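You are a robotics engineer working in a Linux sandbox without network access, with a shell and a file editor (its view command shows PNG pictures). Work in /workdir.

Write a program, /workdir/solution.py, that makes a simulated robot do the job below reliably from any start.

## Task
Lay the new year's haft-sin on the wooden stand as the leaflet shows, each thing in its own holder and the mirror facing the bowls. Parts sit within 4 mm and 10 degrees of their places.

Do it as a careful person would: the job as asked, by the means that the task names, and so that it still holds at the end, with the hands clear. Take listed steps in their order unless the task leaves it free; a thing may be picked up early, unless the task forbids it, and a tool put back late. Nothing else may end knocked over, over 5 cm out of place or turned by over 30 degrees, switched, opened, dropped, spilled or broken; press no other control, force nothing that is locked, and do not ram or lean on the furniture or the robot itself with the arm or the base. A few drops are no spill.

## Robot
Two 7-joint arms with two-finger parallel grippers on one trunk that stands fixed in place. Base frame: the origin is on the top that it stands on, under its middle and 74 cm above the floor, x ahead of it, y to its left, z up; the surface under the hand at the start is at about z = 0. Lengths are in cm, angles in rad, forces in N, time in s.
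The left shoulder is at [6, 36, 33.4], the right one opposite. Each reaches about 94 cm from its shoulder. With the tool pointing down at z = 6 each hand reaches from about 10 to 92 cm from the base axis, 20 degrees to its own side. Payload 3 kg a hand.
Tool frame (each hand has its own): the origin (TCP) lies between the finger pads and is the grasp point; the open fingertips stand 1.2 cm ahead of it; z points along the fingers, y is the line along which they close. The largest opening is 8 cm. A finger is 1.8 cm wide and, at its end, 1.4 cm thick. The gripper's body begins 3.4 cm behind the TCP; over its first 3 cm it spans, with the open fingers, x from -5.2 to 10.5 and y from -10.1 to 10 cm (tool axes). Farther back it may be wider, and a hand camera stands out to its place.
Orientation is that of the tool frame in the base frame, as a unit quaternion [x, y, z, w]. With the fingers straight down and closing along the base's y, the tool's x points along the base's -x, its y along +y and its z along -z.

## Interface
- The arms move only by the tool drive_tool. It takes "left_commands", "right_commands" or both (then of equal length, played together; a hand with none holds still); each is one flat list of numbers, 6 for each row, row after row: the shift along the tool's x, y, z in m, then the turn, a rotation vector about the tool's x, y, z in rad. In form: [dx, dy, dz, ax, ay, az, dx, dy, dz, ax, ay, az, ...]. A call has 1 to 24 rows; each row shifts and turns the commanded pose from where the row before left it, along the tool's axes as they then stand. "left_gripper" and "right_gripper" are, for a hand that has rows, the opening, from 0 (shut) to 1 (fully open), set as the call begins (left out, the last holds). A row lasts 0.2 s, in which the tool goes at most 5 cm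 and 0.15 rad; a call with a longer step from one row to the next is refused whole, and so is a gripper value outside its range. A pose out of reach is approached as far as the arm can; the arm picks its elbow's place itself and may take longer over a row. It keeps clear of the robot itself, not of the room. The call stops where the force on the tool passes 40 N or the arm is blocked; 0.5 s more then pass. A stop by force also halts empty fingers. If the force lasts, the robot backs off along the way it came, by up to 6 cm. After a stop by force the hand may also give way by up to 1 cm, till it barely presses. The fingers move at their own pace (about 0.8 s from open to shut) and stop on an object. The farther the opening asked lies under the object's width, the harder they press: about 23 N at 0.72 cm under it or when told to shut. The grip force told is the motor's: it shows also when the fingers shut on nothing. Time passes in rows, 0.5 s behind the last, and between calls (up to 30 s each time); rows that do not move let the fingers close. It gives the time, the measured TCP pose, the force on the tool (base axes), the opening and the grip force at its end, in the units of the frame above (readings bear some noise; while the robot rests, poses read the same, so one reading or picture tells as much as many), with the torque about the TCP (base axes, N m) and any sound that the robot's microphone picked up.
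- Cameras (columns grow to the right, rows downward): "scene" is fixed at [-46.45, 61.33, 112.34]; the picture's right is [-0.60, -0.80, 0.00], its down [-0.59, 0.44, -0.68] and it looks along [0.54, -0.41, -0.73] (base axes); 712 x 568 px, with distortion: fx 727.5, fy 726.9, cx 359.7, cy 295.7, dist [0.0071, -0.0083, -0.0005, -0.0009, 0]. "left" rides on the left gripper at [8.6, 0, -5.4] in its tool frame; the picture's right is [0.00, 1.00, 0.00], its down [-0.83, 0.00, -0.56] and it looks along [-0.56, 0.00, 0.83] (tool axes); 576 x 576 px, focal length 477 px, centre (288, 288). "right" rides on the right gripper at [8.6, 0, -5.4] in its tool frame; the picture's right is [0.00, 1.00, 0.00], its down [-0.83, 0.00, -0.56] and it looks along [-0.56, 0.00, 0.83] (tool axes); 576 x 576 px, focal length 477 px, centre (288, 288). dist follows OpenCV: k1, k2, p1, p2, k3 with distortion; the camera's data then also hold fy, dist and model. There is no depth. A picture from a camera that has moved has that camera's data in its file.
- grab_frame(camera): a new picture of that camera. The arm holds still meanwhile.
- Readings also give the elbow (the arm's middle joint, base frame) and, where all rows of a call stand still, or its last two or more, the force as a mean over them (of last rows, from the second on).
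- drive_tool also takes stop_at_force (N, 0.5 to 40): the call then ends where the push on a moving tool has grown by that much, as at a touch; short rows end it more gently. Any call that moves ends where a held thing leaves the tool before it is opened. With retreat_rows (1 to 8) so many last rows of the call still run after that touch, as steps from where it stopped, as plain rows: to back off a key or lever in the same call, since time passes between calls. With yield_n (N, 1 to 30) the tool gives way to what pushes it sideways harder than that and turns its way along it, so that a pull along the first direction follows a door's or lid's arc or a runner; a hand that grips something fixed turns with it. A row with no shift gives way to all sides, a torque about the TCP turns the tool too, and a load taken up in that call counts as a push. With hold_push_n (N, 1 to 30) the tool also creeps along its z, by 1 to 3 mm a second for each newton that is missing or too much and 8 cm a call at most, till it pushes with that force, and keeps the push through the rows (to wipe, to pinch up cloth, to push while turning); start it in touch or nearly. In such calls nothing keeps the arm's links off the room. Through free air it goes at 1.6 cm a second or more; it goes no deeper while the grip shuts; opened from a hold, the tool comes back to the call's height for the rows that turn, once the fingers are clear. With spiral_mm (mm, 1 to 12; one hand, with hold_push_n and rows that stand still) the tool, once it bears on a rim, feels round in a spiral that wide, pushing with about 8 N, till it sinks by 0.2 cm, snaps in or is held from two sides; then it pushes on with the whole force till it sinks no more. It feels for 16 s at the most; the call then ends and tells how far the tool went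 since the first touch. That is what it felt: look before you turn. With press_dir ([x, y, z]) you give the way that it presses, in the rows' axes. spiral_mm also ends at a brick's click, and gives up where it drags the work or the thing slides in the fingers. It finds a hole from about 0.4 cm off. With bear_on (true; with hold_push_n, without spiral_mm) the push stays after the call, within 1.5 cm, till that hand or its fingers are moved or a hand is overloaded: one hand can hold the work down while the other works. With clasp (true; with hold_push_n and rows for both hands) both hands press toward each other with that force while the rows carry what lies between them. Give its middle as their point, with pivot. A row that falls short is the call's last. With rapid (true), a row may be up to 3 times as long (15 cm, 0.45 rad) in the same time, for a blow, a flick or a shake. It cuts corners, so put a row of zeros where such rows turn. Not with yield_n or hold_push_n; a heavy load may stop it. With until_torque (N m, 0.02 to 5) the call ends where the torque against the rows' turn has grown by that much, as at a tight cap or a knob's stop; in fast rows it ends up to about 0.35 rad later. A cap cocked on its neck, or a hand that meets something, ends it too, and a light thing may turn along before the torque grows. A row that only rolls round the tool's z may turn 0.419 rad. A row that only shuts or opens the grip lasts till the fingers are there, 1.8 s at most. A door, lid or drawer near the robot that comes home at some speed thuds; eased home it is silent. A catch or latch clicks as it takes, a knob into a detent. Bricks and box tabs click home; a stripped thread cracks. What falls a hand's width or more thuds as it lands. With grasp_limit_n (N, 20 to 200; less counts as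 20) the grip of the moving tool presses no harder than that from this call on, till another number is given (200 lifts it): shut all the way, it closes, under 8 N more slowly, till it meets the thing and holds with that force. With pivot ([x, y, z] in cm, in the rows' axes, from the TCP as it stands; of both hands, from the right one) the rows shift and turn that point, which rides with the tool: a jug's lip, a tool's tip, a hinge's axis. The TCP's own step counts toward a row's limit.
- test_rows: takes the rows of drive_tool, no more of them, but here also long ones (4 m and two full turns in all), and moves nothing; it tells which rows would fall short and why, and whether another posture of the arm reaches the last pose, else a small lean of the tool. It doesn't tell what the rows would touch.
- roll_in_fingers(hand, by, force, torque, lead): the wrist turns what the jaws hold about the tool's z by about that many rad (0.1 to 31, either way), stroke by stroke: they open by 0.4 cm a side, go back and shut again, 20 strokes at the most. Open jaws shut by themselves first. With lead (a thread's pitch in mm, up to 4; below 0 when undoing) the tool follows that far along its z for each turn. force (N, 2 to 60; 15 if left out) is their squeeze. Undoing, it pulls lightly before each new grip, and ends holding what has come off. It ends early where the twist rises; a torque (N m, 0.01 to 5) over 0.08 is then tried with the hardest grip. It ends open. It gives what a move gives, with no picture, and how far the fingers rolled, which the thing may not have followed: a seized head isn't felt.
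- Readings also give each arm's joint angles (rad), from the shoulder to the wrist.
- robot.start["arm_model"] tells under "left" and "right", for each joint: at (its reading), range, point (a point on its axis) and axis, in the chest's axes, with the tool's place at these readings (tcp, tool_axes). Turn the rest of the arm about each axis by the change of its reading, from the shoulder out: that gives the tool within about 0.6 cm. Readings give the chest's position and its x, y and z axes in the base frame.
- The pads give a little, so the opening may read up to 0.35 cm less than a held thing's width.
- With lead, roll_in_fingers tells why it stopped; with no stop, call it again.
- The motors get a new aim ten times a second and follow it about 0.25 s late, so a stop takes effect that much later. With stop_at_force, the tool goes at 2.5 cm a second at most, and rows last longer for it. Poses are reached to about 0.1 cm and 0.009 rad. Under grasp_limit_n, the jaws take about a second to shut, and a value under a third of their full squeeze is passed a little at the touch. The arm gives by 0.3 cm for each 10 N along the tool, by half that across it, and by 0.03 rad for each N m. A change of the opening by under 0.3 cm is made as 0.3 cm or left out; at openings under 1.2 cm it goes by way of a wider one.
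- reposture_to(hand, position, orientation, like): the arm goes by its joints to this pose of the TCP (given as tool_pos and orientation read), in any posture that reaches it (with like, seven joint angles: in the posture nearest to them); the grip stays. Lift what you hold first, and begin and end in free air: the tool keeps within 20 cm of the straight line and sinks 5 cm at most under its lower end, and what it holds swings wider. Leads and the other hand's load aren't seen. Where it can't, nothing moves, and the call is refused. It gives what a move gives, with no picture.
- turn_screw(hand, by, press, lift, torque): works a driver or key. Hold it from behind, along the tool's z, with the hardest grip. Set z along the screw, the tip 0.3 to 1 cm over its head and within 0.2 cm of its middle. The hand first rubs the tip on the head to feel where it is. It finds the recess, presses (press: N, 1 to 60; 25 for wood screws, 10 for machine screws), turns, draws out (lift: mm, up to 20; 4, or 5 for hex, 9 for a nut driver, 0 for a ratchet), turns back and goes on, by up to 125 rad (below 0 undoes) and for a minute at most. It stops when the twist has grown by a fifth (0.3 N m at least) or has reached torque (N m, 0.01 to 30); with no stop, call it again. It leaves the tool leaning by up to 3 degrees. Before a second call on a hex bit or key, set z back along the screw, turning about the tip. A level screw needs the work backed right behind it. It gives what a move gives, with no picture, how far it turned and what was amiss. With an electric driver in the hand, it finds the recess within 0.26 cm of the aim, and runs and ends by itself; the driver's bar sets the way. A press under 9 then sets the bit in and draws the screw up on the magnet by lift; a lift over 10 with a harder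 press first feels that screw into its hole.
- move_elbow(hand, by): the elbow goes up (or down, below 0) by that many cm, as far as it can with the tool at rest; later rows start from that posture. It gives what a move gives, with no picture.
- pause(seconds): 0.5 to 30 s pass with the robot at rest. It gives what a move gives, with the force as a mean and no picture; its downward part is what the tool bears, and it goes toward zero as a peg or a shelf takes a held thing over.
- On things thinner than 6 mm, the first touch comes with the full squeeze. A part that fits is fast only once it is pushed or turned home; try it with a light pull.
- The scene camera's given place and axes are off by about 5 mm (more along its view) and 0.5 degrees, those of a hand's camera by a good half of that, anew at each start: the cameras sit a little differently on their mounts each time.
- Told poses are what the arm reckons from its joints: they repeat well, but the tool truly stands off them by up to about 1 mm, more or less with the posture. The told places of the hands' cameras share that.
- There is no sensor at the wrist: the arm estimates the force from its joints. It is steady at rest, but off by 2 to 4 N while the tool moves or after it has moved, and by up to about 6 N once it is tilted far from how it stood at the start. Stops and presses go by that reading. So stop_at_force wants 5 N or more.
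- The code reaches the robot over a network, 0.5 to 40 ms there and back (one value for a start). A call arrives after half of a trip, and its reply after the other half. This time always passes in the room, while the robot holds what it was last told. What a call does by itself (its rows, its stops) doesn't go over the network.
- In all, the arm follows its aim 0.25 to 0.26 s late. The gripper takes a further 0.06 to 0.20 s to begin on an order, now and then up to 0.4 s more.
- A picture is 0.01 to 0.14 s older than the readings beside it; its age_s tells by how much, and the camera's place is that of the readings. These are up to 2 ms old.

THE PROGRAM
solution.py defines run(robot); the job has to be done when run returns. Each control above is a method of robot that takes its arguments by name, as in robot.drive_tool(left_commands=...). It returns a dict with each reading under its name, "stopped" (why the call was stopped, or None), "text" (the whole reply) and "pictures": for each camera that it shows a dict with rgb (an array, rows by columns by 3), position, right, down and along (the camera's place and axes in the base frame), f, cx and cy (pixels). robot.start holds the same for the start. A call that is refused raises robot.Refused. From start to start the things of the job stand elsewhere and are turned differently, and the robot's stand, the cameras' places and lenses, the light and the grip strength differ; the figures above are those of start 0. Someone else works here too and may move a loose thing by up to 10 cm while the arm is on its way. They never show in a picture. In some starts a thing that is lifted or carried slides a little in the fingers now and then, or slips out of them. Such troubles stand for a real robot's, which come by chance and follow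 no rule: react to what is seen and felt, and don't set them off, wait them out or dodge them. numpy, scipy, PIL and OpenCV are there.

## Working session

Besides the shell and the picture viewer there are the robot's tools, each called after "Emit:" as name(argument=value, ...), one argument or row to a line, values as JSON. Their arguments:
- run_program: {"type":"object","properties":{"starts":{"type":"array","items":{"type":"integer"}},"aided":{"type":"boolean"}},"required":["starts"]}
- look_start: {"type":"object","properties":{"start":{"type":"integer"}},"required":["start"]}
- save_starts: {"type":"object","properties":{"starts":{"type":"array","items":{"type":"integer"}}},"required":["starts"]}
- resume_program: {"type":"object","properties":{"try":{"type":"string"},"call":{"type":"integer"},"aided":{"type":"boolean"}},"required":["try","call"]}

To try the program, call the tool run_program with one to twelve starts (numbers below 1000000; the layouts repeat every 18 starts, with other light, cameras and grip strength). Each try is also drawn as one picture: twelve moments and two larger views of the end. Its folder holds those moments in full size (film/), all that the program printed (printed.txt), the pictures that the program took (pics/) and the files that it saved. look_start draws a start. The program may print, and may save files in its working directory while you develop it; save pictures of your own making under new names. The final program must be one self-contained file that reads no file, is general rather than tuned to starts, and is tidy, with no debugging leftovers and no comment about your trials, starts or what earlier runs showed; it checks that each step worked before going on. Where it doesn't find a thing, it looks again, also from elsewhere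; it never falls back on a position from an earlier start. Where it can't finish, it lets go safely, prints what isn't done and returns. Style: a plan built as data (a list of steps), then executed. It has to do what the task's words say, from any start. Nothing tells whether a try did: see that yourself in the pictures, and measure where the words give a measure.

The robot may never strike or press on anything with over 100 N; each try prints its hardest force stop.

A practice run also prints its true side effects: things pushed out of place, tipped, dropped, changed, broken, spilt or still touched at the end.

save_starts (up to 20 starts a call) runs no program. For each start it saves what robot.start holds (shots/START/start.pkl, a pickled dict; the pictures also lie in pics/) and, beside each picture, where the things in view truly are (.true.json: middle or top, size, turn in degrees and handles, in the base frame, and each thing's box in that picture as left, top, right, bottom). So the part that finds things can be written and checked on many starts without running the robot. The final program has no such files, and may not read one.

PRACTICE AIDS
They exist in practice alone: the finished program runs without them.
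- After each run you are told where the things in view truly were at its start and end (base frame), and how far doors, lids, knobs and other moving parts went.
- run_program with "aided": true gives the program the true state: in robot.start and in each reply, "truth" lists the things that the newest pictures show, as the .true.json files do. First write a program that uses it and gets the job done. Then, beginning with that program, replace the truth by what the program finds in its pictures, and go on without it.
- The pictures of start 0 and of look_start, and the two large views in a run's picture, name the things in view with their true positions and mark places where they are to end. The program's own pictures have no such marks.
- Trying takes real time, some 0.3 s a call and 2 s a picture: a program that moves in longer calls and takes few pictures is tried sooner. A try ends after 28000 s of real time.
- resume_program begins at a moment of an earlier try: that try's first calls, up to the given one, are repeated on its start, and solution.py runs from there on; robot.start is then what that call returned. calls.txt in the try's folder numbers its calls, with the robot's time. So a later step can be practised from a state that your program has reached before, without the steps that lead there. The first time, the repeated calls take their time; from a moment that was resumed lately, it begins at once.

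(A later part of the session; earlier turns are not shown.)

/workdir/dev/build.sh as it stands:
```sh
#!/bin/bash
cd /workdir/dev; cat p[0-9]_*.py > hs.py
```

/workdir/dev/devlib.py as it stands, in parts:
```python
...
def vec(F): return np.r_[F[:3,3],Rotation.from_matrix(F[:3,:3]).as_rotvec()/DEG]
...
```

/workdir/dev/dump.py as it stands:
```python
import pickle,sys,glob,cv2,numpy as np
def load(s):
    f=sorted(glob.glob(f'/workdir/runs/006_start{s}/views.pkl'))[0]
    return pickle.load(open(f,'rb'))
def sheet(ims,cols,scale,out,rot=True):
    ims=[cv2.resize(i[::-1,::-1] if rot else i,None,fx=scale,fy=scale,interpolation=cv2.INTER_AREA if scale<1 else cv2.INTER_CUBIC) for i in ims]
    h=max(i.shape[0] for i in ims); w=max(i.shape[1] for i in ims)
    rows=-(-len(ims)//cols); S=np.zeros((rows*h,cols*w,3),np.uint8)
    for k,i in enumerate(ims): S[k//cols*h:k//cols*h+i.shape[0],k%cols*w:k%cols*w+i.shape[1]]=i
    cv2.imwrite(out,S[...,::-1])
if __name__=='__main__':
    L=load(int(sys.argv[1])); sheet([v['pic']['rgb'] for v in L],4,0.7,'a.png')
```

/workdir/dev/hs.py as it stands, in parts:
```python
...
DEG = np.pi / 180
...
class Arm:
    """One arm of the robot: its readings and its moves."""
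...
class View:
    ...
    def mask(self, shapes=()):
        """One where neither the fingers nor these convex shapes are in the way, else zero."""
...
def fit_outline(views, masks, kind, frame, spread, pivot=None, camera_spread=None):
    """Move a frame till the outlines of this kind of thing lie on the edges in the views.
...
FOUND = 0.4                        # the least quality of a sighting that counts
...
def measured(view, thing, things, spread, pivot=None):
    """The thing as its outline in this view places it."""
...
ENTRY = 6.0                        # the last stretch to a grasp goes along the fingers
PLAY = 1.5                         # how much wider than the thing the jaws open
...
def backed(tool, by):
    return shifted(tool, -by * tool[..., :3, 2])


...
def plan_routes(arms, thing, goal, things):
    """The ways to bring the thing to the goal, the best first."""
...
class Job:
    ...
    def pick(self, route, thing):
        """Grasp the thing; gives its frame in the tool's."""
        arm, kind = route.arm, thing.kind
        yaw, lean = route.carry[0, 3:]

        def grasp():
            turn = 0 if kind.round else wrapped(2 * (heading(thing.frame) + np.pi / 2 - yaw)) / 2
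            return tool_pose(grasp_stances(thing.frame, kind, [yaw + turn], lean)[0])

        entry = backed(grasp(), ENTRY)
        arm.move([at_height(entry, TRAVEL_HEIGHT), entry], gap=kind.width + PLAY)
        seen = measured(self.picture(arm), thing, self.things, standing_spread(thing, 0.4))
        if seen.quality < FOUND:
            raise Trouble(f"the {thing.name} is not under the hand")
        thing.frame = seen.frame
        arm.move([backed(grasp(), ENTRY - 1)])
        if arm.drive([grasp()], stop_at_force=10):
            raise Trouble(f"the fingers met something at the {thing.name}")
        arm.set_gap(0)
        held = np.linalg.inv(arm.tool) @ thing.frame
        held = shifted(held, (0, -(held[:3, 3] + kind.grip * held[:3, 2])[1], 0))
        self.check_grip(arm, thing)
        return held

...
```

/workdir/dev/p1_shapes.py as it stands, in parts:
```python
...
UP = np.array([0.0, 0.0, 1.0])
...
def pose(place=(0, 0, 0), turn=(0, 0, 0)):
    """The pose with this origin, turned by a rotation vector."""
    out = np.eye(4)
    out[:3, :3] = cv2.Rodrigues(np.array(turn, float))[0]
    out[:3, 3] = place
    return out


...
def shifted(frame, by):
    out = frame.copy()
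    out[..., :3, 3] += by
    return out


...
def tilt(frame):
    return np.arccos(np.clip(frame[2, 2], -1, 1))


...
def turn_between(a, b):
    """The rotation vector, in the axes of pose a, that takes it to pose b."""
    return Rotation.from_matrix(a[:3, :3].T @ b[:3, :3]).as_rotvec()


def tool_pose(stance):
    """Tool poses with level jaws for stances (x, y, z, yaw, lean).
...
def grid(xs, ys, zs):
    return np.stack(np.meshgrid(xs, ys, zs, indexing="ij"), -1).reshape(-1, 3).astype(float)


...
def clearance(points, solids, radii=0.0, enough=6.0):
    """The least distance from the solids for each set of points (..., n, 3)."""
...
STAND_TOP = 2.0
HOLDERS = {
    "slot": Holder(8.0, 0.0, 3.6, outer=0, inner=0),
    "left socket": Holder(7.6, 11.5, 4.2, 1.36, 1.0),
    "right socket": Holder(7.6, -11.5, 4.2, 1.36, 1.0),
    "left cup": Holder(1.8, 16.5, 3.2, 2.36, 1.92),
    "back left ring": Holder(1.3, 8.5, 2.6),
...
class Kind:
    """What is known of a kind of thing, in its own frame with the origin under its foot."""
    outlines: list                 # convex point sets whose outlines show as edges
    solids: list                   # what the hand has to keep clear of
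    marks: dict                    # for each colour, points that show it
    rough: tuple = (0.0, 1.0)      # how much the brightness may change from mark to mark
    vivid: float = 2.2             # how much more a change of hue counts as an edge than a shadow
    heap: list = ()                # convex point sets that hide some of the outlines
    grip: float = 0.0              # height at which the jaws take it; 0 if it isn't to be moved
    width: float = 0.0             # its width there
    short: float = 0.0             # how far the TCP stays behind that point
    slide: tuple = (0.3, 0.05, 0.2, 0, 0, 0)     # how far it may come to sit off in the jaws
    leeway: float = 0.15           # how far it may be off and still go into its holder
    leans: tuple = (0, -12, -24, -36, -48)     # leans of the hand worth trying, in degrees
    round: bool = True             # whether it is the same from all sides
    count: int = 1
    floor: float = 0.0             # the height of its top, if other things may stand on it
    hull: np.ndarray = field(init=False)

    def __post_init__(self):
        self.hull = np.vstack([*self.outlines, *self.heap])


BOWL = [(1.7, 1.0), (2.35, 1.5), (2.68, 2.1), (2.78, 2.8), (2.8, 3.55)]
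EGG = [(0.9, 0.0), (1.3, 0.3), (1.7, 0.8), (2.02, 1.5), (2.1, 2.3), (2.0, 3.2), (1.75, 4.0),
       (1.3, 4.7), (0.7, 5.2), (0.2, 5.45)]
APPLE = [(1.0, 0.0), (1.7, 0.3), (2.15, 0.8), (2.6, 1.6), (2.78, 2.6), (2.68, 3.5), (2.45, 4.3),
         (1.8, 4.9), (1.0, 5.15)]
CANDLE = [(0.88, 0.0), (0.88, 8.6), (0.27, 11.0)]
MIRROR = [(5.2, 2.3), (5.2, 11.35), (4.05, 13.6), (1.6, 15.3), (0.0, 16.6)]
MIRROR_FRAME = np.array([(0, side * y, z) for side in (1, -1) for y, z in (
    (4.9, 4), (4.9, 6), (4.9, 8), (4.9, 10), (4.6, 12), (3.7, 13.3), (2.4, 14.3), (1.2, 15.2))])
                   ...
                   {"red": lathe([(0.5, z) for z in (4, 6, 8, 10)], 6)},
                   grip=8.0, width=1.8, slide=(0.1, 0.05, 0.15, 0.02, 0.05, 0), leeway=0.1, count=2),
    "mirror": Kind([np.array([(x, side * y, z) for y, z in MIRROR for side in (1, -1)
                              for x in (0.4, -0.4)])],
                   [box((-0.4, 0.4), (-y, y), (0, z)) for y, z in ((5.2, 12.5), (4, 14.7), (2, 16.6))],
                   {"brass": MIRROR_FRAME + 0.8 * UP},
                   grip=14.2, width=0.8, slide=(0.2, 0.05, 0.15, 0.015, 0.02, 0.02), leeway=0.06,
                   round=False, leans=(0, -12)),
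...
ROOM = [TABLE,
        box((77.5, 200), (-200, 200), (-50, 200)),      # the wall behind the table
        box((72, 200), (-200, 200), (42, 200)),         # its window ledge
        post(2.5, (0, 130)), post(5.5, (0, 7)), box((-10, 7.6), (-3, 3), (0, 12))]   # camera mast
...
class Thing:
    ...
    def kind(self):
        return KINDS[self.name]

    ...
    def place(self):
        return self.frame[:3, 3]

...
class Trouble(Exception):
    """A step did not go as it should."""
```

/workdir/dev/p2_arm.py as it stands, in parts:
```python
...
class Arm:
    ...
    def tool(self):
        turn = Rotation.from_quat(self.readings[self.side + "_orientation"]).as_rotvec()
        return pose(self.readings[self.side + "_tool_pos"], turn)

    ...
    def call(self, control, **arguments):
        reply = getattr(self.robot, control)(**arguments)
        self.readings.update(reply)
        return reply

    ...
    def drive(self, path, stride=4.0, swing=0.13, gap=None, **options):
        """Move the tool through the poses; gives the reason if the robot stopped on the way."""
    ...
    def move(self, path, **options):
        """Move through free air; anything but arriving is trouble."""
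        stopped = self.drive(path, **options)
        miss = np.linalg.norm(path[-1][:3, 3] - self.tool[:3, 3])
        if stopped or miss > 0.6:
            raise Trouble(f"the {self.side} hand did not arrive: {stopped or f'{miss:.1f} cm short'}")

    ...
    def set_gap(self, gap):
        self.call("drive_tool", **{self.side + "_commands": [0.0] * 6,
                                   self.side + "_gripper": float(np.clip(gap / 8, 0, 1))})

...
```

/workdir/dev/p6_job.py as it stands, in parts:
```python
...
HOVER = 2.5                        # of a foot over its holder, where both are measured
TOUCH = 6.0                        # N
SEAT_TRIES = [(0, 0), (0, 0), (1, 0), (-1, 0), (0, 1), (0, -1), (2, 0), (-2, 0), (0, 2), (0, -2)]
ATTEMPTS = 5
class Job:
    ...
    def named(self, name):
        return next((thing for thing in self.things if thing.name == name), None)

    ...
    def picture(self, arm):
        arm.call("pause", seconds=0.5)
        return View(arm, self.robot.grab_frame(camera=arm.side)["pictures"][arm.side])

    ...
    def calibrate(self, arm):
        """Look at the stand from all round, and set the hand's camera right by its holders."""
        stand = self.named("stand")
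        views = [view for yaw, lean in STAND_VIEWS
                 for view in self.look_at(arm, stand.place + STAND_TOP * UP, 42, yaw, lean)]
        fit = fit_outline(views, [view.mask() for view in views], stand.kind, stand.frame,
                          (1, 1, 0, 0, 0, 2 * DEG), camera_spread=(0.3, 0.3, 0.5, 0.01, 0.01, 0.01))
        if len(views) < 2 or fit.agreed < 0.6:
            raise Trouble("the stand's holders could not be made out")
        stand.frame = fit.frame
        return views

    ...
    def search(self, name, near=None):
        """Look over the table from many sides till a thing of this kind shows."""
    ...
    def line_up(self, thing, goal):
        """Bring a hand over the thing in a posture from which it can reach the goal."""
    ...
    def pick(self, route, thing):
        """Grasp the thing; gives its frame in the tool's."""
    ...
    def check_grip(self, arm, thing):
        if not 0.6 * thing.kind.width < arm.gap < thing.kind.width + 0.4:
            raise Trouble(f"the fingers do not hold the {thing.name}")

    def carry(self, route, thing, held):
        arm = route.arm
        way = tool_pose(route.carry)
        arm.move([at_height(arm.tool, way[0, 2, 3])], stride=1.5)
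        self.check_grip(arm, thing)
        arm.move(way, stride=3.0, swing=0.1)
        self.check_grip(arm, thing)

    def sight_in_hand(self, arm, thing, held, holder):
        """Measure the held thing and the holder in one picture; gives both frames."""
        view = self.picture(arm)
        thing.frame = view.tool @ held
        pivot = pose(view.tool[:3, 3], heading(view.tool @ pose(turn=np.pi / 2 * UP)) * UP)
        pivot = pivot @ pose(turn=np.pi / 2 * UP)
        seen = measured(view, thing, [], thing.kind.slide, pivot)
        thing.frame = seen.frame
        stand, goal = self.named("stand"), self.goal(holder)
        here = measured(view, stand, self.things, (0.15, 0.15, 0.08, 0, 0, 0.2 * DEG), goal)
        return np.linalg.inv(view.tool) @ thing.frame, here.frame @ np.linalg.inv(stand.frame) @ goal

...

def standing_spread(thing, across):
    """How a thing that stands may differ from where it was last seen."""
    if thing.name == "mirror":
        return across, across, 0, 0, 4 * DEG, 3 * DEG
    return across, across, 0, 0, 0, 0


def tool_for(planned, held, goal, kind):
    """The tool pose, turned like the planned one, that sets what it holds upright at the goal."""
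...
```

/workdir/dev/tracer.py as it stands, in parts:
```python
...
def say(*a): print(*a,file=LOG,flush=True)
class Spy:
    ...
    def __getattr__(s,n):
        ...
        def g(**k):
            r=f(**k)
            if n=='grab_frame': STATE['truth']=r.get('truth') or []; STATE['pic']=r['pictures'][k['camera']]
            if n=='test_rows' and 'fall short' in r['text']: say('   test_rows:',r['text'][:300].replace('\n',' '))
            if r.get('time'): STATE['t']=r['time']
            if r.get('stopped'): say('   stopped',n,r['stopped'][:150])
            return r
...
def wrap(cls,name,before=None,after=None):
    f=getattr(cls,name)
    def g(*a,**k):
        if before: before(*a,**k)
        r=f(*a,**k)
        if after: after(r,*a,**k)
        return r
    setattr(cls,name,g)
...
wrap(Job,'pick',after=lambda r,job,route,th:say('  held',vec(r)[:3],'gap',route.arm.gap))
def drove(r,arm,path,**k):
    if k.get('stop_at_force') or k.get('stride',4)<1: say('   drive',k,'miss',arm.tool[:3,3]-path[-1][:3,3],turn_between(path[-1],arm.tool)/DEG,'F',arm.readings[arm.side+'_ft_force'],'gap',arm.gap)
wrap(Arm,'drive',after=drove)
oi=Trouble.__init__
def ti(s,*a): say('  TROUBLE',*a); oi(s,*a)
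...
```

View /workdir/dev/a.png

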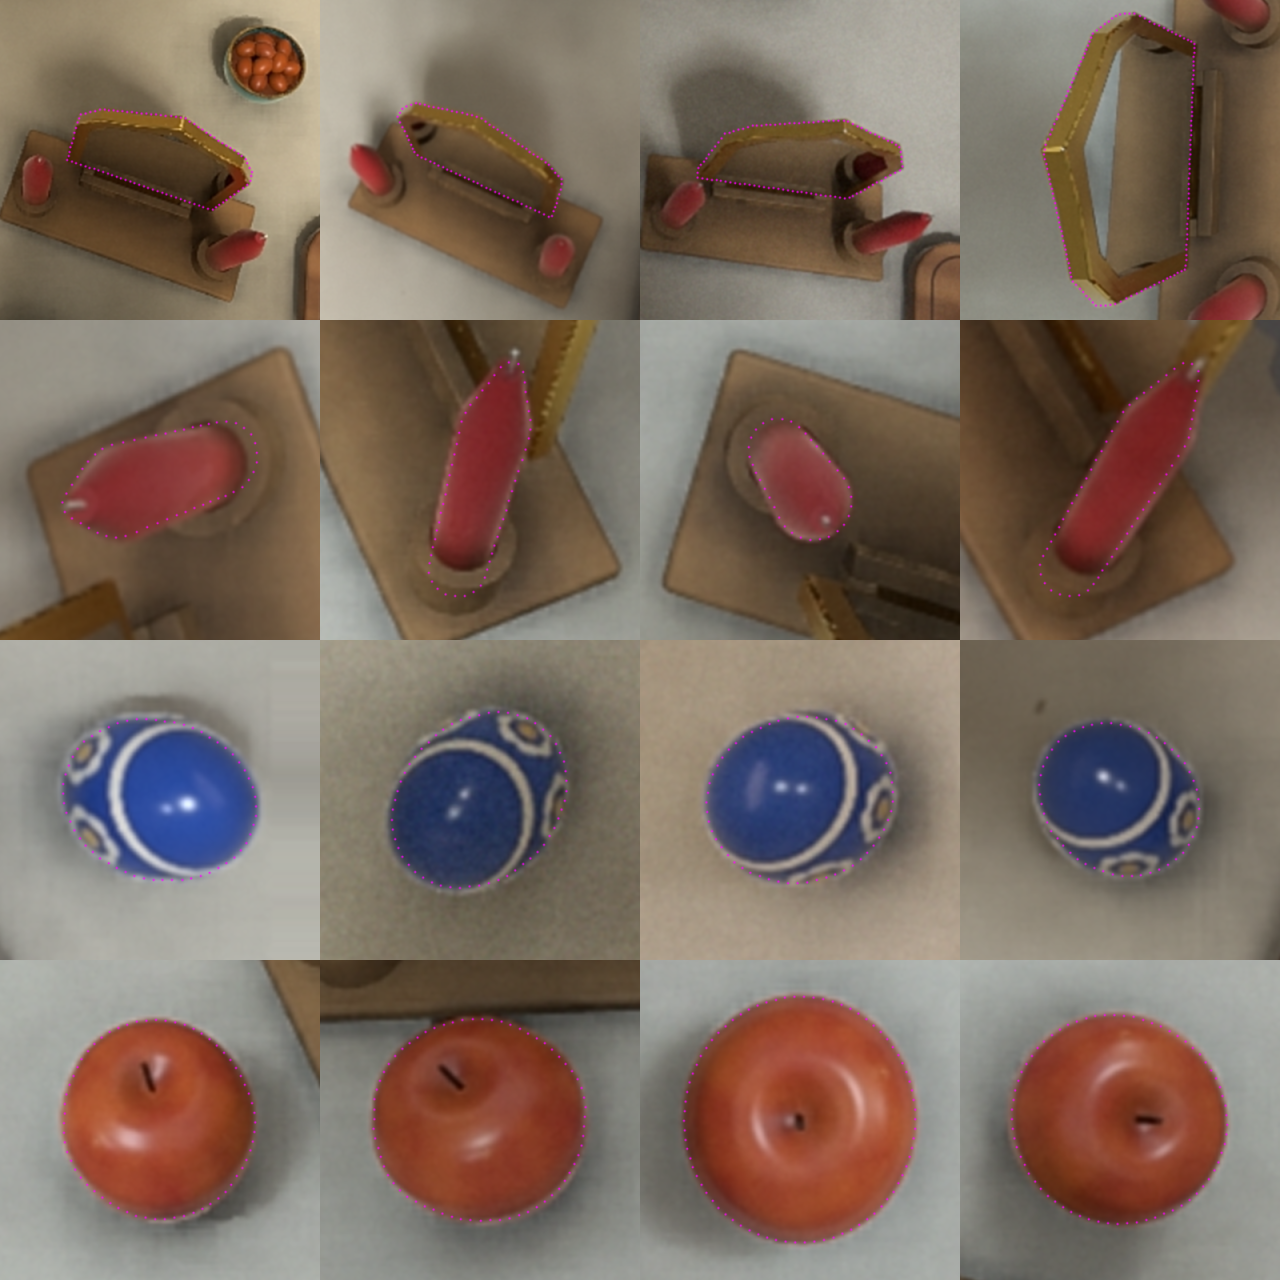

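```bash
cd /workdir/dev; grep "drive {" ../runs/007_start4/trace.txt | cut -c10-200 | sed 's/stop_at_force/F/; s/stride/s/' | head -36
```

```text
{'F': 10} miss [-0.01  0.01 -0.04] [0.16 0.01 0.09] F [-0.5, 0.5, 0.7] gap 2.31
{'s': 0.8} miss [-0.03  0.05  0.04] [ 0.24  0.2  -0.  ] F [-2.2, 0.2, 0.3] gap 0.8
{'s': 0.8} miss [ 0.05 -0.01 -0.05] [ 0.24  0.2  -0.  ] F [-2.3, 0.4, -0.3] gap 0.8
{'s': 0.15, 'F': 6.0} miss [ 0.07 -0.04  2.  ] [-0.01 -0.03 -0.  ] F [-1.3, 1.1, -1.7] gap 0.8
{'s': 0.8} miss [ 0.04 -0.01 -0.  ] [-0.19  0.06  0.25] F [-0.1, 1.3, -1.3] gap 0.8
{'s': 0.8} miss [ 0.01 -0.02 -0.03] [-0.19  0.06  0.25] F [0.0, 1.5, -1.2] gap 0.8
{'s': 0.15, 'F': 6.0} miss [-0.06  0.07  2.23] [0.05 0.13 0.09] F [0.4, 0.9, -1.4] gap 0.8
{'s': 0.8} miss [-0.02  0.01  0.05] [-0.13 -0.44 -0.31] F [0.1, -0.1, -1.9] gap 0.8
{'s': 0.8} miss [-0.02  0.01 -0.04] [ 0.36 -0.12 -0.15] F [0.3, 0.4, -1.8] gap 0.8
{'s': 0.15, 'F': 6.0} miss [-0.   -0.07  2.14] [ 0.05  0.37 -0.31] F [-0.1, 0.0, -3.0] gap 0.8
{'s': 0.8} miss [-0.   -0.02  0.06] [ 0.18  0.27 -0.04] F [-0.3, -0.4, -2.7] gap 0.8
{'s': 0.8} miss [-0.01 -0.03 -0.05] [-0.31  0.11 -0.03] F [-0.1, -0.7, -2.6] gap 0.8
{'s': 0.15, 'F': 6.0} miss [ 0.01 -0.01  2.1 ] [ 0.02 -0.05 -0.03] F [0.1, -0.4, -3.0] gap 0.8
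{'s': 0.8} miss [-0.01 -0.09 -0.06] [ 0.05  0.12 -0.21] F [0.0, 0.7, -1.3] gap 0.8
{'s': 0.8} miss [-0.05  0.08 -0.01] [ 0.05  0.12 -0.21] F [0.4, 0.3, -1.7] gap 0.8
{'s': 0.15, 'F': 6.0} miss [0.   0.04 2.07] [-0.44 -0.2   0.28] F [-0.5, 0.7, -0.2] gap 0.8
{'s': 0.8} miss [ 0.06 -0.05 -0.03] [-0.32  0.12  0.02] F [-0.9, 0.8, -1.8] gap 0.8
{'s': 0.8} miss [-0.05  0.02  0.02] [ 0.16 -0.05  0.02] F [-1.1, 0.4, -1.8] gap 0.8
{'s': 0.15, 'F': 6.0} miss [ 0.08 -0.02  0.26] [ 0.16 -0.05  0.02] F [-1.0, 0.5, -2.2] gap 0.8
{'F': 10} miss [-0.02  0.05  0.04] [-0.04 -0.23  0.04] F [-0.5, 0.2, 1.0] gap 3.29
{'s': 0.8} miss [ 0. -0.  0.] [-0.21 -0.2   0.1 ] F [-0.5, 0.7, 1.3] gap 1.75
{'s': 0.8} miss [-0.01 -0.    0.01] [-0.28 -0.05  0.11] F [-0.6, 0.7, 1.2] gap 1.75
{'s': 0.15, 'F': 6.0} miss [-0.01 -0.05  2.48] [-0.11 -0.24  0.11] F [0.4, 0.0, 1.2] gap 1.75
{'s': 0.8} miss [ 0.03 -0.01 -0.04] [-0.07 -0.24  0.1 ] F [0.5, 0.5, 1.1] gap 1.75
{'s': 0.8} miss [ 0.03 -0.01  0.05] [0.14 0.29 0.11] F [0.4, 1.0, 0.6] gap 1.75
{'s': 0.15, 'F': 6.0} miss [ 0.04 -0.1   2.58] [0.14 0.29 0.11] F [1.0, -0.9, 1.4] gap 1.75
{'s': 0.8} miss [-0.01 -0.03 -0.02] [-0.09 -0.05  0.26] F [0.2, 0.6, 0.6] gap 1.75
{'s': 0.8} miss [ 0.   -0.03  0.  ] [-0.09 -0.05  0.26] F [0.4, 0.9, 0.7] gap 1.75
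{'s': 0.15, 'F': 6.0} miss [0.08 0.01 2.69] [-0.04  0.06 -0.25] F [-1.2, 1.3, 0.1] gap 1.75
{'s': 0.8} miss [-0.02  0.06  0.01] [ 0.2   0.35 -0.15] F [-1.0, -0.5, 2.4] gap 1.75
{'s': 0.8} miss [ 0.05 -0.02  0.03] [ 0.09 -0.23 -0.15] F [-1.3, 0.3, 1.3] gap 1.75
{'s': 0.15, 'F': 6.0} miss [ 0.03 -0.06  0.33] [ 0.18 -0.01  0.37] F [-0.6, 0.0, 1.0] gap 1.75
{'F': 10} miss [-0.06 -0.1  -0.01] [-0.11 -0.02  0.19] F [-1.2, 1.1, 2.7] gap 3.25
{'s': 0.8} miss [ 0.05 -0.04  0.06] [ 0.21 -0.22  0.3 ] F [-0.8, 2.5, 0.2] gap 1.75
{'s': 0.8} miss [0.02 0.07 0.02] [-0.26 -0.16 -0.17] F [-0.7, 1.6, 0.4] gap 1.75
{'s': 0.15, 'F': 6.0} miss [-0.04 -0.06  0.41] [-0.07  0.02 -0.28] F [0.2, 0.4, 1.6] gap 1.75
```

```bash
cd /workdir; cat > solution.py <<'E'
import sys; sys.path.insert(0,'/workdir/dev')
from devlib import *
def run(robot):
    a=Arm(robot,dict(robot.start),'left'); f=open('log.txt','w')
    def test(tag,rows,**k):
        T=a.tool; a.call('drive_tool',left_commands=np.array(rows,float).ravel().tolist(),**k)
        want=np.sum(rows,0)*[100,100,100,1/DEG,1/DEG,1/DEG]; got=vec(np.linalg.inv(T)@a.tool)
        print(tag,'err',got-want,file=f,flush=True); return got
    test('up',[[0,0,-.03,0,0,0]]*2)
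    for n,r in (('zero',[0]*6),('x.02',[.0002,0,0,0,0,0]),('x.05',[.0005,0,0,0,0,0]),('x.1',[.001,0,0,0,0,0]),('x.2',[.002,0,0,0,0,0]),('z.5',[0,0,.005,0,0,0]),('z-2',[0,0,-.02,0,0,0]),('ry.2',[0,0,0,0,.2*DEG,0]),('ry.5',[0,0,0,0,-.5*DEG,0]),('ry2',[0,0,0,0,2*DEG,0])):
        T=a.tool
        for i in range(5): test(n,[r])
        print('  total',vec(np.linalg.inv(T)@a.tool)-5*np.array(r)*[100,100,100,1/DEG,1/DEG,1/DEG],file=f)
    T=a.tool
    for i in range(5): test('F z1',[[0,0,.002,0,0,0]]*5,stop_at_force=6)
    print('  total',vec(np.linalg.inv(T)@a.tool),file=f)
E
```

```text
(no output)
```

Emit:
run_program(
  starts=[4],
  aided=true,
)

```text
start 4: the program ran to its end; ended at 44 s after 56 calls; force stops 0; side effects: none; picture: runs/009_start4/film.png
truly, at the start (base frame, cm): sumac bowl middle [29.5, -18.7, 2.3], turned -83.0 degrees; samanu bowl middle [26.2, 43.5, 2.0], turned 97.0 degrees; coin bowl middle [8.7, -18.2, 2.0], turned 58.0 degrees; oleaster bowl middle [12.8, 13.2, 2.4], turned -57.0 degrees; vinegar bowl middle [42.3, -36.9, 1.8], turned 118.0 degrees; garlic bowl middle [30.6, -31.2, 2.9], turned -15.0 degrees; wheatgrass bowl middle [58.2, 27.9, 4.4], turned 138.0 degrees; small apple middle [41.0, 62.2, 2.6], turned -171.0 degrees; brass mirror middle [43.5, 43.4, 9.1], turned -84.0 degrees; red taper candle middle [39.8, 49.6, 6.3], turned -84.0 degrees; blue wooden egg middle [54.1, 2.1, 2.7], turned -15.0 degrees; red taper candle middle [41.1, 36.7, 6.3], turned -84.0 degrees; yellow wooden egg middle [17.4, -11.5, 2.7], turned -145.0 degrees; candle holder middle [41.7, 43.3, 1.4], turned -84.0 degrees; wooden stand middle [33.2, 10.0, 2.1], turned -90.0 degrees; egg rest middle [43.0, -21.5,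 1.0], turned -90.0 degrees
truly, at the end (base frame, cm): sumac bowl middle [29.5, -18.7, 2.3], turned -83.0 degrees; samanu bowl middle [26.2, 43.5, 2.0], turned 97.0 degrees; coin bowl middle [8.7, -18.2, 2.0], turned 58.0 degrees; oleaster bowl middle [12.8, 13.2, 2.4], turned -57.0 degrees; vinegar bowl middle [42.3, -36.9, 1.8], turned 118.0 degrees; garlic bowl middle [30.6, -31.2, 2.9], turned -15.0 degrees; wheatgrass bowl middle [58.2, 27.9, 4.4], turned 138.0 degrees; small apple middle [41.0, 62.2, 2.6], turned -171.0 degrees; brass mirror middle [43.5, 43.4, 9.1], turned -84.0 degrees; red taper candle middle [39.8, 49.6, 6.3], turned -84.0 degrees; blue wooden egg middle [54.1, 2.1, 2.7], turned -15.0 degrees; red taper candle middle [41.1, 36.7, 6.3], turned -84.0 degrees; yellow wooden egg middle [17.4, -11.5, 2.7], turned -145.0 degrees; wooden stand middle [33.2, 10.0, 2.1], turned -90.0 degrees; egg rest middle [43.0, -21.5, 1.0], turned -90.0 degrees; leaflet middle [60.5, -27.9, 13.3], turned -84.0 degrees
```

```bash
cd /workdir; cat runs/009_start4/log.txt
```

```text
up err [ 0.08  0.03 -0.04  0.    0.    0.  ]
zero err [-0.02  0.    0.04  0.    0.    0.  ]
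zero err [0.   0.   0.01 0.   0.   0.  ]
zero err [0. 0. 0. 0. 0. 0.]
zero err [0. 0. 0. 0. 0. 0.]
zero err [0. 0. 0. 0. 0. 0.]
  total [-0.02  0.    0.05  0.    0.    0.  ]
x.02 err [-0.02  0.    0.    0.    0.    0.  ]
x.02 err [-0.02  0.    0.    0.    0.    0.  ]
x.02 err [-0.02  0.    0.    0.    0.    0.  ]
x.02 err [-0.02  0.    0.    0.    0.    0.  ]
x.02 err [ 0.02 -0.09  0.01  0.    0.    0.  ]
  total [-0.06 -0.09  0.01  0.    0.    0.  ]
x.05 err [0.04 0.02 0.01 0.   0.   0.  ]
x.05 err [-0.05  0.    0.    0.    0.    0.  ]
x.05 err [ 0.04  0.09 -0.    0.    0.    0.  ]
x.05 err [-0.02 -0.1  -0.01  0.    0.    0.  ]
x.05 err [-0.05  0.01  0.01  0.    0.    0.  ]
  total [-0.04  0.02  0.01  0.    0.    0.  ]
x.1 err [0.01 0.07 0.03 0.   0.   0.  ]
x.1 err [ 0.05 -0.04 -0.01  0.    0.    0.  ]
x.1 err [ 0.03 -0.01 -0.01  0.    0.    0.  ]
x.1 err [0.01 0.05 0.01 0.   0.   0.  ]
x.1 err [-0.06 -0.05 -0.04  0.    0.    0.  ]
  total [ 0.04  0.02 -0.02  0.    0.    0.  ]
x.2 err [-0.03 -0.01  0.03  0.    0.    0.  ]
x.2 err [ 0.08  0.01 -0.02  0.    0.    0.  ]
x.2 err [-0.04 -0.03  0.03  0.    0.    0.  ]
x.2 err [ 0.01  0.03 -0.03  0.    0.    0.  ]
x.2 err [ 0.02  0.03 -0.02  0.    0.    0.  ]
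  total [ 0.04  0.03 -0.01  0.    0.    0.  ]
z.5 err [ 0.01 -0.02  0.02  0.    0.11  0.  ]
z.5 err [-0.03  0.   -0.02  0.   -0.11  0.  ]
z.5 err [-0.01  0.02 -0.03  0.    0.    0.  ]
z.5 err [0.   0.01 0.03 0.   0.   0.  ]
z.5 err [ 0.03 -0.02  0.03  0.    0.11  0.  ]
  total [ 0.01 -0.01  0.03  0.    0.11  0.  ]
z-2 err [ 0.01  0.   -0.06  0.   -0.11  0.  ]
z-2 err [-0.    0.    0.03 -0.11  0.    0.  ]
z-2 err [ 0.01 -0.01 -0.02 -0.   -0.    0.  ]
z-2 err [ 0.01  0.01 -0.01  0.11 -0.   -0.  ]
z-2 err [-0.04 -0.02  0.03 -0.11  0.    0.  ]
  total [-0.01 -0.02 -0.03 -0.11 -0.11  0.  ]
ry.2 err [-0.    0.   -0.05  0.11 -0.2  -0.  ]
ry.2 err [ 0.    0.    0.01  0.   -0.2   0.  ]
ry.2 err [-0.01  0.    0.    0.11  0.49 -0.  ]
ry.2 err [-0.01 -0.01 -0.   -0.   -0.2  -0.  ]
ry.2 err [-0.    0.    0.01 -0.23  0.26 -0.  ]
  total [-0.02 -0.01 -0.03  0.    0.15  0.  ]
ry.5 err [ 0.01  0.   -0.01  0.23  0.04  0.  ]
ry.5 err [ 0.01  0.    0.01 -0.11 -0.19  0.  ]
ry.5 err [ 0.01  0.    0.02  0.23  0.16 -0.  ]
ry.5 err [ 0.02 -0.01  0.01 -0.11 -0.3   0.  ]
ry.5 err [-0.05  0.06  0.   -0.23 -0.07  0.  ]
  total [-0.    0.05  0.03  0.   -0.36 -0.  ]
ry2 err [-0.   -0.04 -0.03  0.23  0.29 -0.  ]
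ry2 err [-0.02  0.    0.03  0.   -0.17 -0.  ]
ry2 err [ 0.04  0.09  0.02 -0.11  0.07 -0.  ]
ry2 err [ 0.03 -0.09 -0.02  0.   -0.28  0.  ]
ry2 err [-0.03  0.01 -0.01  0.11  0.42  0.01]
  total [ 0.02 -0.03 -0.01  0.23  0.32  0.01]
F z1 err [ 0.01 -0.01  0.03 -0.23  0.11 -0.02]
F z1 err [-0.04 -0.    0.02 -0.    0.    0.  ]
F z1 err [ 0.03  0.01 -0.04 -0.    0.    0.  ]
F z1 err [-0.02 -0.01 -0.02 -0.    0.    0.  ]
F z1 err [-0.02  0.03 -0.   -0.    0.    0.  ]
  total [-0.04  0.03  4.99 -0.23  0.11 -0.02]
```

```bash
cd /workdir/dev
python3 - <<'E'
s=open('p1_shapes.py').read()
s=s.replace('''EGG = [(0.9, 0.0), (1.3, 0.3), (1.7, 0.8), (2.02, 1.5), (2.1, 2.3), (2.0, 3.2), (1.75, 4.0),
       (1.3, 4.7), (0.7, 5.2), (0.2, 5.45)]
APPLE = [(1.0, 0.0), (1.7, 0.3), (2.15, 0.8), (2.6, 1.6), (2.78, 2.6), (2.68, 3.5), (2.45, 4.3),
         (1.8, 4.9), (1.0, 5.15)]
CANDLE = [(0.88, 0.0), (0.88, 8.6), (0.27, 11.0)]
MIRROR = [(5.2, 2.3), (5.2, 11.35), (4.05, 13.6), (1.6, 15.3), (0.0, 16.6)]
''','''EGG = [(0.9, 0.0), (1.3, 0.3), (1.63, 0.8), (1.91, 1.5), (2.04, 2.3), (1.96, 3.2), (1.71, 4.0),
       (1.34, 4.7), (0.7, 5.2), (0.2, 5.45)]
APPLE = [(1.0, 0.0), (1.7, 0.3), (2.1, 0.8), (2.55, 1.6), (2.8, 2.6), (2.66, 3.5), (2.35, 4.3),
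         (1.8, 4.9), (1.0, 5.15)]
CANDLE = [(0.86, 0.0), (0.86, 8.52), (0.27, 11.0)]
MIRROR = [(5.15, 2.27), (5.15, 11.25), (4.02, 13.47), (0.1, 16.4)]
''')
s=s.replace("for x in (0.4, -0.4)])]","for x in (0.35, -0.35)])]")
s=s.replace("leeway: float = 0.15           # how far it may be off and still go into its holder","leeway: tuple = (0.15, 0.15)   # how far it may be off and still go into its holder")
s=s.replace("leeway=0.1, count=2","leeway=(0.1, 0.1), count=2").replace("leeway=0.06,","leeway=(0.08, 0.13),")
open('p1_shapes.py','w').write(s)

s=open('p6_job.py').read()
a=s.index('        fit = fit_outline(views, [view.mask() for view in views], stand.kind'); b=s.index('        stand.frame = fit.frame')
s=s[:a]+'''        fit = calibrate(views, stand) if len(views) > 1 else None
        if not fit or fit.agreed < 0.6:
            raise Trouble("the stand's holders could not be made out")
'''+s[b:]
s=s.replace('SEAT_TRIES = [(0, 0), (0, 0), (1, 0), (-1, 0), (0, 1), (0, -1), (2, 0), (-2, 0), (0, 2), (0, -2)]',
 'SEAT_TRIES = [(0, 0), (0, 0), (0, 1), (0, -1), (1, 0), (-1, 0), (0, 2), (0, -2), (2, 0), (-2, 0)]')
a=s.index('    def sight_in_hand'); b=s.index('def standing_spread')
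s=s[:a]+'''    def sight_in_hand(self, arm, thing, held, goal):
        """Measure the held thing and the stand in one picture; gives its frame in the tool's, and the goal."""
        view = self.picture(arm)
        thing.frame = view.tool @ held
        jaws = pose(view.tool[:3, 3], np.arctan2(-view.tool[0, 1], view.tool[1, 1]) * UP)
        thing.frame = measured(view, thing, [], thing.kind.slide, jaws).frame
        stand = self.named("stand")
        if goal[2, 3] > 1:
            here = measured(view, stand, self.things, (0.15, 0.15, 0.08, 0, 0, 0.2 * DEG), goal)
            goal = here.frame @ np.linalg.inv(stand.frame) @ goal
        return np.linalg.inv(view.tool) @ thing.frame, goal

    def seat(self, route, thing, held, goal, rim):
        """Lower the thing inside a rim of this height, and feel that it stands on the bottom."""
        arm, planned, seen = route.arm, tool_pose(route.carry[-1]), goal
        for aside in SEAT_TRIES:
            arm.move([tool_for(planned, held, shifted(seen, (rim + HOVER) * UP), thing.kind)], stride=2.0)
            held, seen = self.sight_in_hand(arm, thing, held, goal)
            aim = seen @ pose((*np.multiply(aside, thing.kind.leeway), 0))
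            arm.move([tool_for(planned, held, shifted(aim, (rim + 0.7) * UP), thing.kind)], stride=0.8)
            seated = shifted(arm.tool, aim[:3, 3] - (arm.tool @ held)[:3, 3])
            touched = arm.drive([shifted(seated, (rim + 0.5) * UP), shifted(seated, -0.6 * UP)],
                                stride=0.15, stop_at_force=TOUCH)
            self.check_grip(arm, thing)
            thing.frame = arm.tool @ held
            if touched and thing.place[2] < seen[2, 3] + np.clip(rim / 2, 0.3, 0.6):
                return
            arm.move([shifted(arm.tool, 1.0 * UP)])
        raise Trouble(f"the {thing.name} does not go down into its place")

    def let_go(self, arm, thing):
        arm.set_gap(thing.kind.width + PLAY)
        arm.move([backed(arm.tool, ENTRY)], stride=1.0)

    def sits(self, view, thing, goal):
        seen = measured(view, thing, self.things, (0.3, 0.3, 0.15, *thing.kind.slide[4:5] * 2, 0))
        thing.frame = seen.frame
        return (seen.quality > FOUND and np.linalg.norm(seen.place - goal[:3, 3]) < 0.4
                and tilt(seen.frame) < 7 * DEG)

    def bring(self, route, thing, goal, rim=0.0):
        """Take the thing to the goal; tells whether it is then seen standing there."""
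        held = self.pick(route, thing)
        self.carry(route, thing, held)
        self.seat(route, thing, held, goal, rim)
        self.let_go(route.arm, thing)
        return self.sits(self.picture(route.arm), thing, goal)

    def free_spots(self, thing):
        """Places on the table with room all round, those that are handy for both arms first."""
        spots = grid(np.arange(12, 64, 4), np.arange(-56, 57, 4), [0])
        solids = ROOM[1:] + [solid for arm in self.arms for solid in arm.chain.foot]
        solids += [solid for other in self.things if other is not thing for solid in other.solids()]
        room = clearance(spots[:, None] + 1.5 * UP, solids, enough=12.0)
        reach = np.array([np.linalg.norm(spots[:, :2] - arm.chain.shoulder[:2], axis=1) for arm in self.arms])
        worth = room - np.square((reach - 48) / 12).sum(0)
        chosen = []
        for i in np.argsort(-worth):
            if room[i] > 5 and all(np.linalg.norm(spots[i] - spot) > 9 for spot in [thing.place, *chosen]):
                chosen.append(spots[i])
        return [pose(spot) for spot in chosen[:8]]

    def make_way(self, thing, goal):
        """Set the thing, or one that stands in its way, down where it can be dealt with."""
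        loose = [other for other in self.things if other.kind.width > 4 and not other.holder]
        for mover in sorted(loose, key=lambda other: np.linalg.norm(other.place - thing.place))[:3]:
            for spot in self.free_spots(mover):
                after = [replace(other, frame=spot) if other is mover else other for other in self.things]
                if plan_routes(self.arms, after[self.things.index(thing)], goal, after):
                    route = self.line_up(mover, spot)
                    if route:
                        return self.bring(route, mover, spot)
        raise Trouble(f"no arm can bring the {thing.name} to its place")

    def lay(self, name, holder):
        if not any(thing.name == name and not thing.holder for thing in self.things):
            self.search(name)
        goal = self.goal(holder)
        thing = min((thing for thing in self.things if thing.name == name and not thing.holder),
                    key=lambda thing: np.linalg.norm(thing.place - goal[:3, 3]))
        route = self.line_up(thing, goal)
        if route is None:
            self.make_way(thing, goal)
            route = self.line_up(thing, goal)
        if route is None:
            raise Trouble(f"no arm can bring the {thing.name} to its place")
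        self.bring(route, thing, goal, HOLDERS[holder].top - STAND_TOP)
        thing.holder = holder


'''+s[b:]
open('p6_job.py','w').write(s)

s=open('tracer.py').read()
s=s.replace("""def drove(r,arm,path,**k):
    if k.get('stop_at_force') or k.get('stride',4)<1: say('   drive',k,'miss',arm.tool[:3,3]-path[-1][:3,3],turn_between(path[-1],arm.tool)/DEG,'F',arm.readings[arm.side+'_ft_force'],'gap',arm.gap)""",
"""def drove(r,arm,path,**k):
    if k.get('stop_at_force')==TOUCH: say('   touch miss',arm.tool[:3,3]-path[-1][:3,3],'gap',arm.gap)
wrap(Job,'sits',after=lambda r,*a:say('  sits',r))
wrap(Job,'make_way',before=lambda *a:say('  MAKE WAY'))""")
s=s.replace("if r.get('stopped'): say(","if r.get('stopped') and not k.get('stop_at_force')==TOUCH: say(")
s=s.replace("def run(robot):","def run(robot):\n    STATE['t']=0")
open('tracer.py','w').write(s)
E
./build.sh; cat > ../solution.py <<'E'
import sys; sys.path.insert(0,'/workdir/dev')
from tracer import run
E
cp ../solution.py wrapper.py; (time python3 t_plan.py 4 0 2>&1 | cut -c1-150) 2>&1 | tail -32
```

```text
4 30s mir l0 h20 c4 | can l0 h14 c4 | can l0 h20 c5 | whe l-58 h20 c7 | app l-24 h18 c8 | gar r-24 h16 c9 | yel l-12 h8 c5 | blu r0 h20 c9 | sam r-36 
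0 24s mir l0 h20 c4 | can l0 h14 c5 | can l0 h18 c4 | whe l-58 h21 c7 | app l-48 h17 c11 | gar l0 h17 c7 | yel l0 h10 c6 | blu r-12 h17 c7 | sam l-24 

real	0m54.473s
user	0m52.199s
sys	0m1.406s
```

Emit:
run_program(
  starts=[4],
  aided=true,
)

```text
start 4: the program ran to its end; ended at 155 s after 130 calls; force stops 0; side effects: hs mirror is still touched; picture: runs/010_start4/film.png
truly, at the start (base frame, cm): sumac bowl middle [29.5, -18.7, 2.3], turned -83.0 degrees; samanu bowl middle [26.2, 43.5, 2.0], turned 97.0 degrees; coin bowl middle [8.7, -18.2, 2.0], turned 58.0 degrees; oleaster bowl middle [12.8, 13.2, 2.4], turned -57.0 degrees; vinegar bowl middle [42.3, -36.9, 1.8], turned 118.0 degrees; garlic bowl middle [30.6, -31.2, 2.9], turned -15.0 degrees; wheatgrass bowl middle [58.2, 27.9, 4.4], turned 138.0 degrees; small apple middle [41.0, 62.2, 2.6], turned -171.0 degrees; brass mirror middle [43.5, 43.4, 9.1], turned -84.0 degrees; red taper candle middle [39.8, 49.6, 6.3], turned -84.0 degrees; blue wooden egg middle [54.1, 2.1, 2.7], turned -15.0 degrees; red taper candle middle [41.1, 36.7, 6.3], turned -84.0 degrees; yellow wooden egg middle [17.4, -11.5, 2.7], turned -145.0 degrees; candle holder middle [41.7, 43.3, 1.4], turned -84.0 degrees; wooden stand middle [33.2, 10.0, 2.1], turned -90.0 degrees; egg rest middle [43.0, -21.5, 1.0], turned -90.0 degrees
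truly, at the end (base frame, cm): sumac bowl middle [29.5, -18.7, 2.3], turned -83.0 degrees; samanu bowl middle [26.2, 43.5, 2.0], turned 97.0 degrees; coin bowl middle [8.7, -18.2, 2.0], turned 58.0 degrees; oleaster bowl middle [12.8, 13.2, 2.4], turned -57.0 degrees; vinegar bowl middle [42.3, -36.9, 1.8], turned 118.0 degrees; garlic bowl middle [30.6, -31.2, 2.9], turned -15.0 degrees; wheatgrass bowl middle [58.2, 27.9, 4.4], turned 138.0 degrees; small apple middle [41.0, 62.2, 2.6], turned -171.0 degrees; brass mirror middle [40.9, 9.7, 13.0], turned -91.0 degrees; red taper candle middle [39.8, 49.6, 6.3], turned -84.0 degrees; blue wooden egg middle [54.1, 2.1, 2.7], turned -15.0 degrees; red taper candle middle [41.1, 36.7, 6.3], turned -84.0 degrees; yellow wooden egg middle [17.4, -11.5, 2.7], turned -145.0 degrees; wooden stand middle [33.2, 10.0, 2.1], turned -90.0 degrees; egg rest middle [43.0, -21.5, 1.0], turned -90.0 degrees; candle holder middle [41.7, 43.3, 1.4], turned -84.0 degrees
  ~~~~~~~^^^^^^^^^^^^^^^^^^^^^^^^^^^^^^^
  File "/workdir/dev/tracer.py", line 31, in g
    r=f(*a,**k)
  File "/workdir/dev/hs.py", line 1393, in lay
    self.bring(route, thing, goal, HOLDERS[holder].top - STAND_TOP)
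    ~~~~~~~~~~^^^^^^^^^^^^^^^^^^^^^^^^^^^^^^^^^^^^^^^^^^^^^^^^^^^^^
  File "/workdir/dev/hs.py", line 1351, in bring
    self.seat(route, thing, held, goal, rim)
    ~~~~~~~~~^^^^^^^^^^^^^^^^^^^^^^^^^^^^^^^
  File "/workdir/dev/hs.py", line 1335, in seat
    raise Trouble(f"the {thing.name} does not go down into its place")
hs.Trouble: the mirror does not go down into its place
```

```bash
cd /workdir; cut -c1-170 runs/010_start4/trace.txt | grep -v "^  File\|^    [a-z~^]" | head -120
```

```text
survey t 73.0 [('coins', np.float64(0.54))] missing [] [33.35  9.96  0.    0.    0.    0.06] [ 0.01 -0.3  -0.55  0.12 -0.4  -0.04] [ 0.02  0.01  0.11 -0.1   0.12 -0.25]
LAY mirror slot t 73.0
  route ('left', array([43.59, 43.56, 19.6 , -1.47,  0.  ]), array([41.35,  9.97, 19.6 , -1.57,  0.  ]), np.float64(4.1))
   v17 pick mirror q0.90 change [ 0.05  0.1   0.   -0.   -0.35  0.1 ] tilt 0.5 err [0.1  0.18 0.  ] truetilt 0
  held [-0.05  0.12 14.22] gap 0.8
   v18 sight_in_hand mirror q1.00 change [-0.26  0.01  0.16  0.11  0.82  0.32] tilt 1.5 err [0.14 0.42 0.16] truetilt 1
   v18 sight_in_hand stand q0.84 change [ 0.    0.04 -0.01  0.    0.   -0.08] tilt 0.0 
   touch miss [-0.05  0.    2.37] gap 0.8
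   v19 sight_in_hand mirror q1.00 change [-0.   -0.    0.   -0.05  0.83 -0.02] tilt 1.1 err [0.18 0.46 0.24] truetilt 1
   v19 sight_in_hand stand q0.79 change [ 0.    0.05  0.01  0.    0.   -0.04] tilt 0.0 
   touch miss [-0.02 -0.02  2.32] gap 0.8
   v20 sight_in_hand mirror q1.00 change [ 0.01  0.01 -0.01  0.09  0.54  0.1 ] tilt 0.8 err [0.21 0.49 0.32] truetilt 2
   v20 sight_in_hand stand q0.76 change [ 0.    0.03  0.01  0.    0.   -0.04] tilt 0.0 
   touch miss [ 0.05 -0.01  2.25] gap 0.8
   v21 sight_in_hand mirror q1.00 change [-0.01  0.   -0.03  0.07  0.59 -0.  ] tilt 1.0 err [0.23 0.58 0.26] truetilt 2
   v21 sight_in_hand stand q0.77 change [-0.    0.05 -0.01  0.    0.   -0.04] tilt 0.0 
   touch miss [0.08 0.01 2.22] gap 0.8
   v22 sight_in_hand mirror q1.00 change [ 0.05 -0.   -0.04  0.02  0.8   0.01] tilt 1.1 err [0.18 0.59 0.33] truetilt 3
   v22 sight_in_hand stand q0.74 change [-0.01  0.05 -0.02  0.    0.   -0.07] tilt 0.0 
   touch miss [-0.01  0.01  2.13] gap 0.8
   v23 sight_in_hand mirror q1.00 change [ 0.13  0.    0.07 -0.12 -0.19  0.06] tilt 0.7 err [0.14 0.52 0.45] truetilt 3
   v23 sight_in_hand stand q0.74 change [-0.02  0.05 -0.01  0.    0.   -0.07] tilt 0.0 
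   touch miss [-0.04  0.03  2.48] gap 0.8
   v24 sight_in_hand mirror q1.00 change [ 0.    0.01  0.07  0.1  -0.48  0.21] tilt 1.1 err [0.25 0.4  0.45] truetilt 3
   v24 sight_in_hand stand q0.74 change [-0.    0.03  0.    0.    0.   -0.05] tilt 0.0 
   touch miss [ 0.04 -0.01  2.26] gap 0.8
   v25 sight_in_hand mirror q1.00 change [ 0.01  0.01 -0.01  0.07  0.77  0.08] tilt 1.2 err [0.2  0.44 0.4 ] truetilt 3
   v25 sight_in_hand stand q0.80 change [ 0.    0.04  0.01  0.    0.   -0.07] tilt 0.0 
   touch miss [ 0.03 -0.02  2.26] gap 0.8
   v26 sight_in_hand mirror q1.00 change [ 0.07 -0.01  0.04 -0.25 -0.29 -0.15] tilt 0.9 err [0.22 0.43 0.53] truetilt 4
   v26 sight_in_hand stand q0.73 change [ 0.01  0.06 -0.02  0.    0.   -0.05] tilt 0.0 
   touch miss [0.02 0.05 2.27] gap 0.8
   v27 sight_in_hand mirror q1.00 change [-0.01  0.01  0.04  0.07 -0.54  0.21] tilt 0.7 err [0.22 0.3  0.54] truetilt 3
   v27 sight_in_hand stand q0.76 change [-0.    0.04  0.01  0.    0.   -0.06] tilt 0.0 
   touch miss [-0.07 -0.01  2.58] gap 0.8
  TROUBLE the mirror does not go down into its place
Traceback (most recent call last):
hs.Trouble: the mirror does not go down into its place

END t 155.0 cpu 12.543832191
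```

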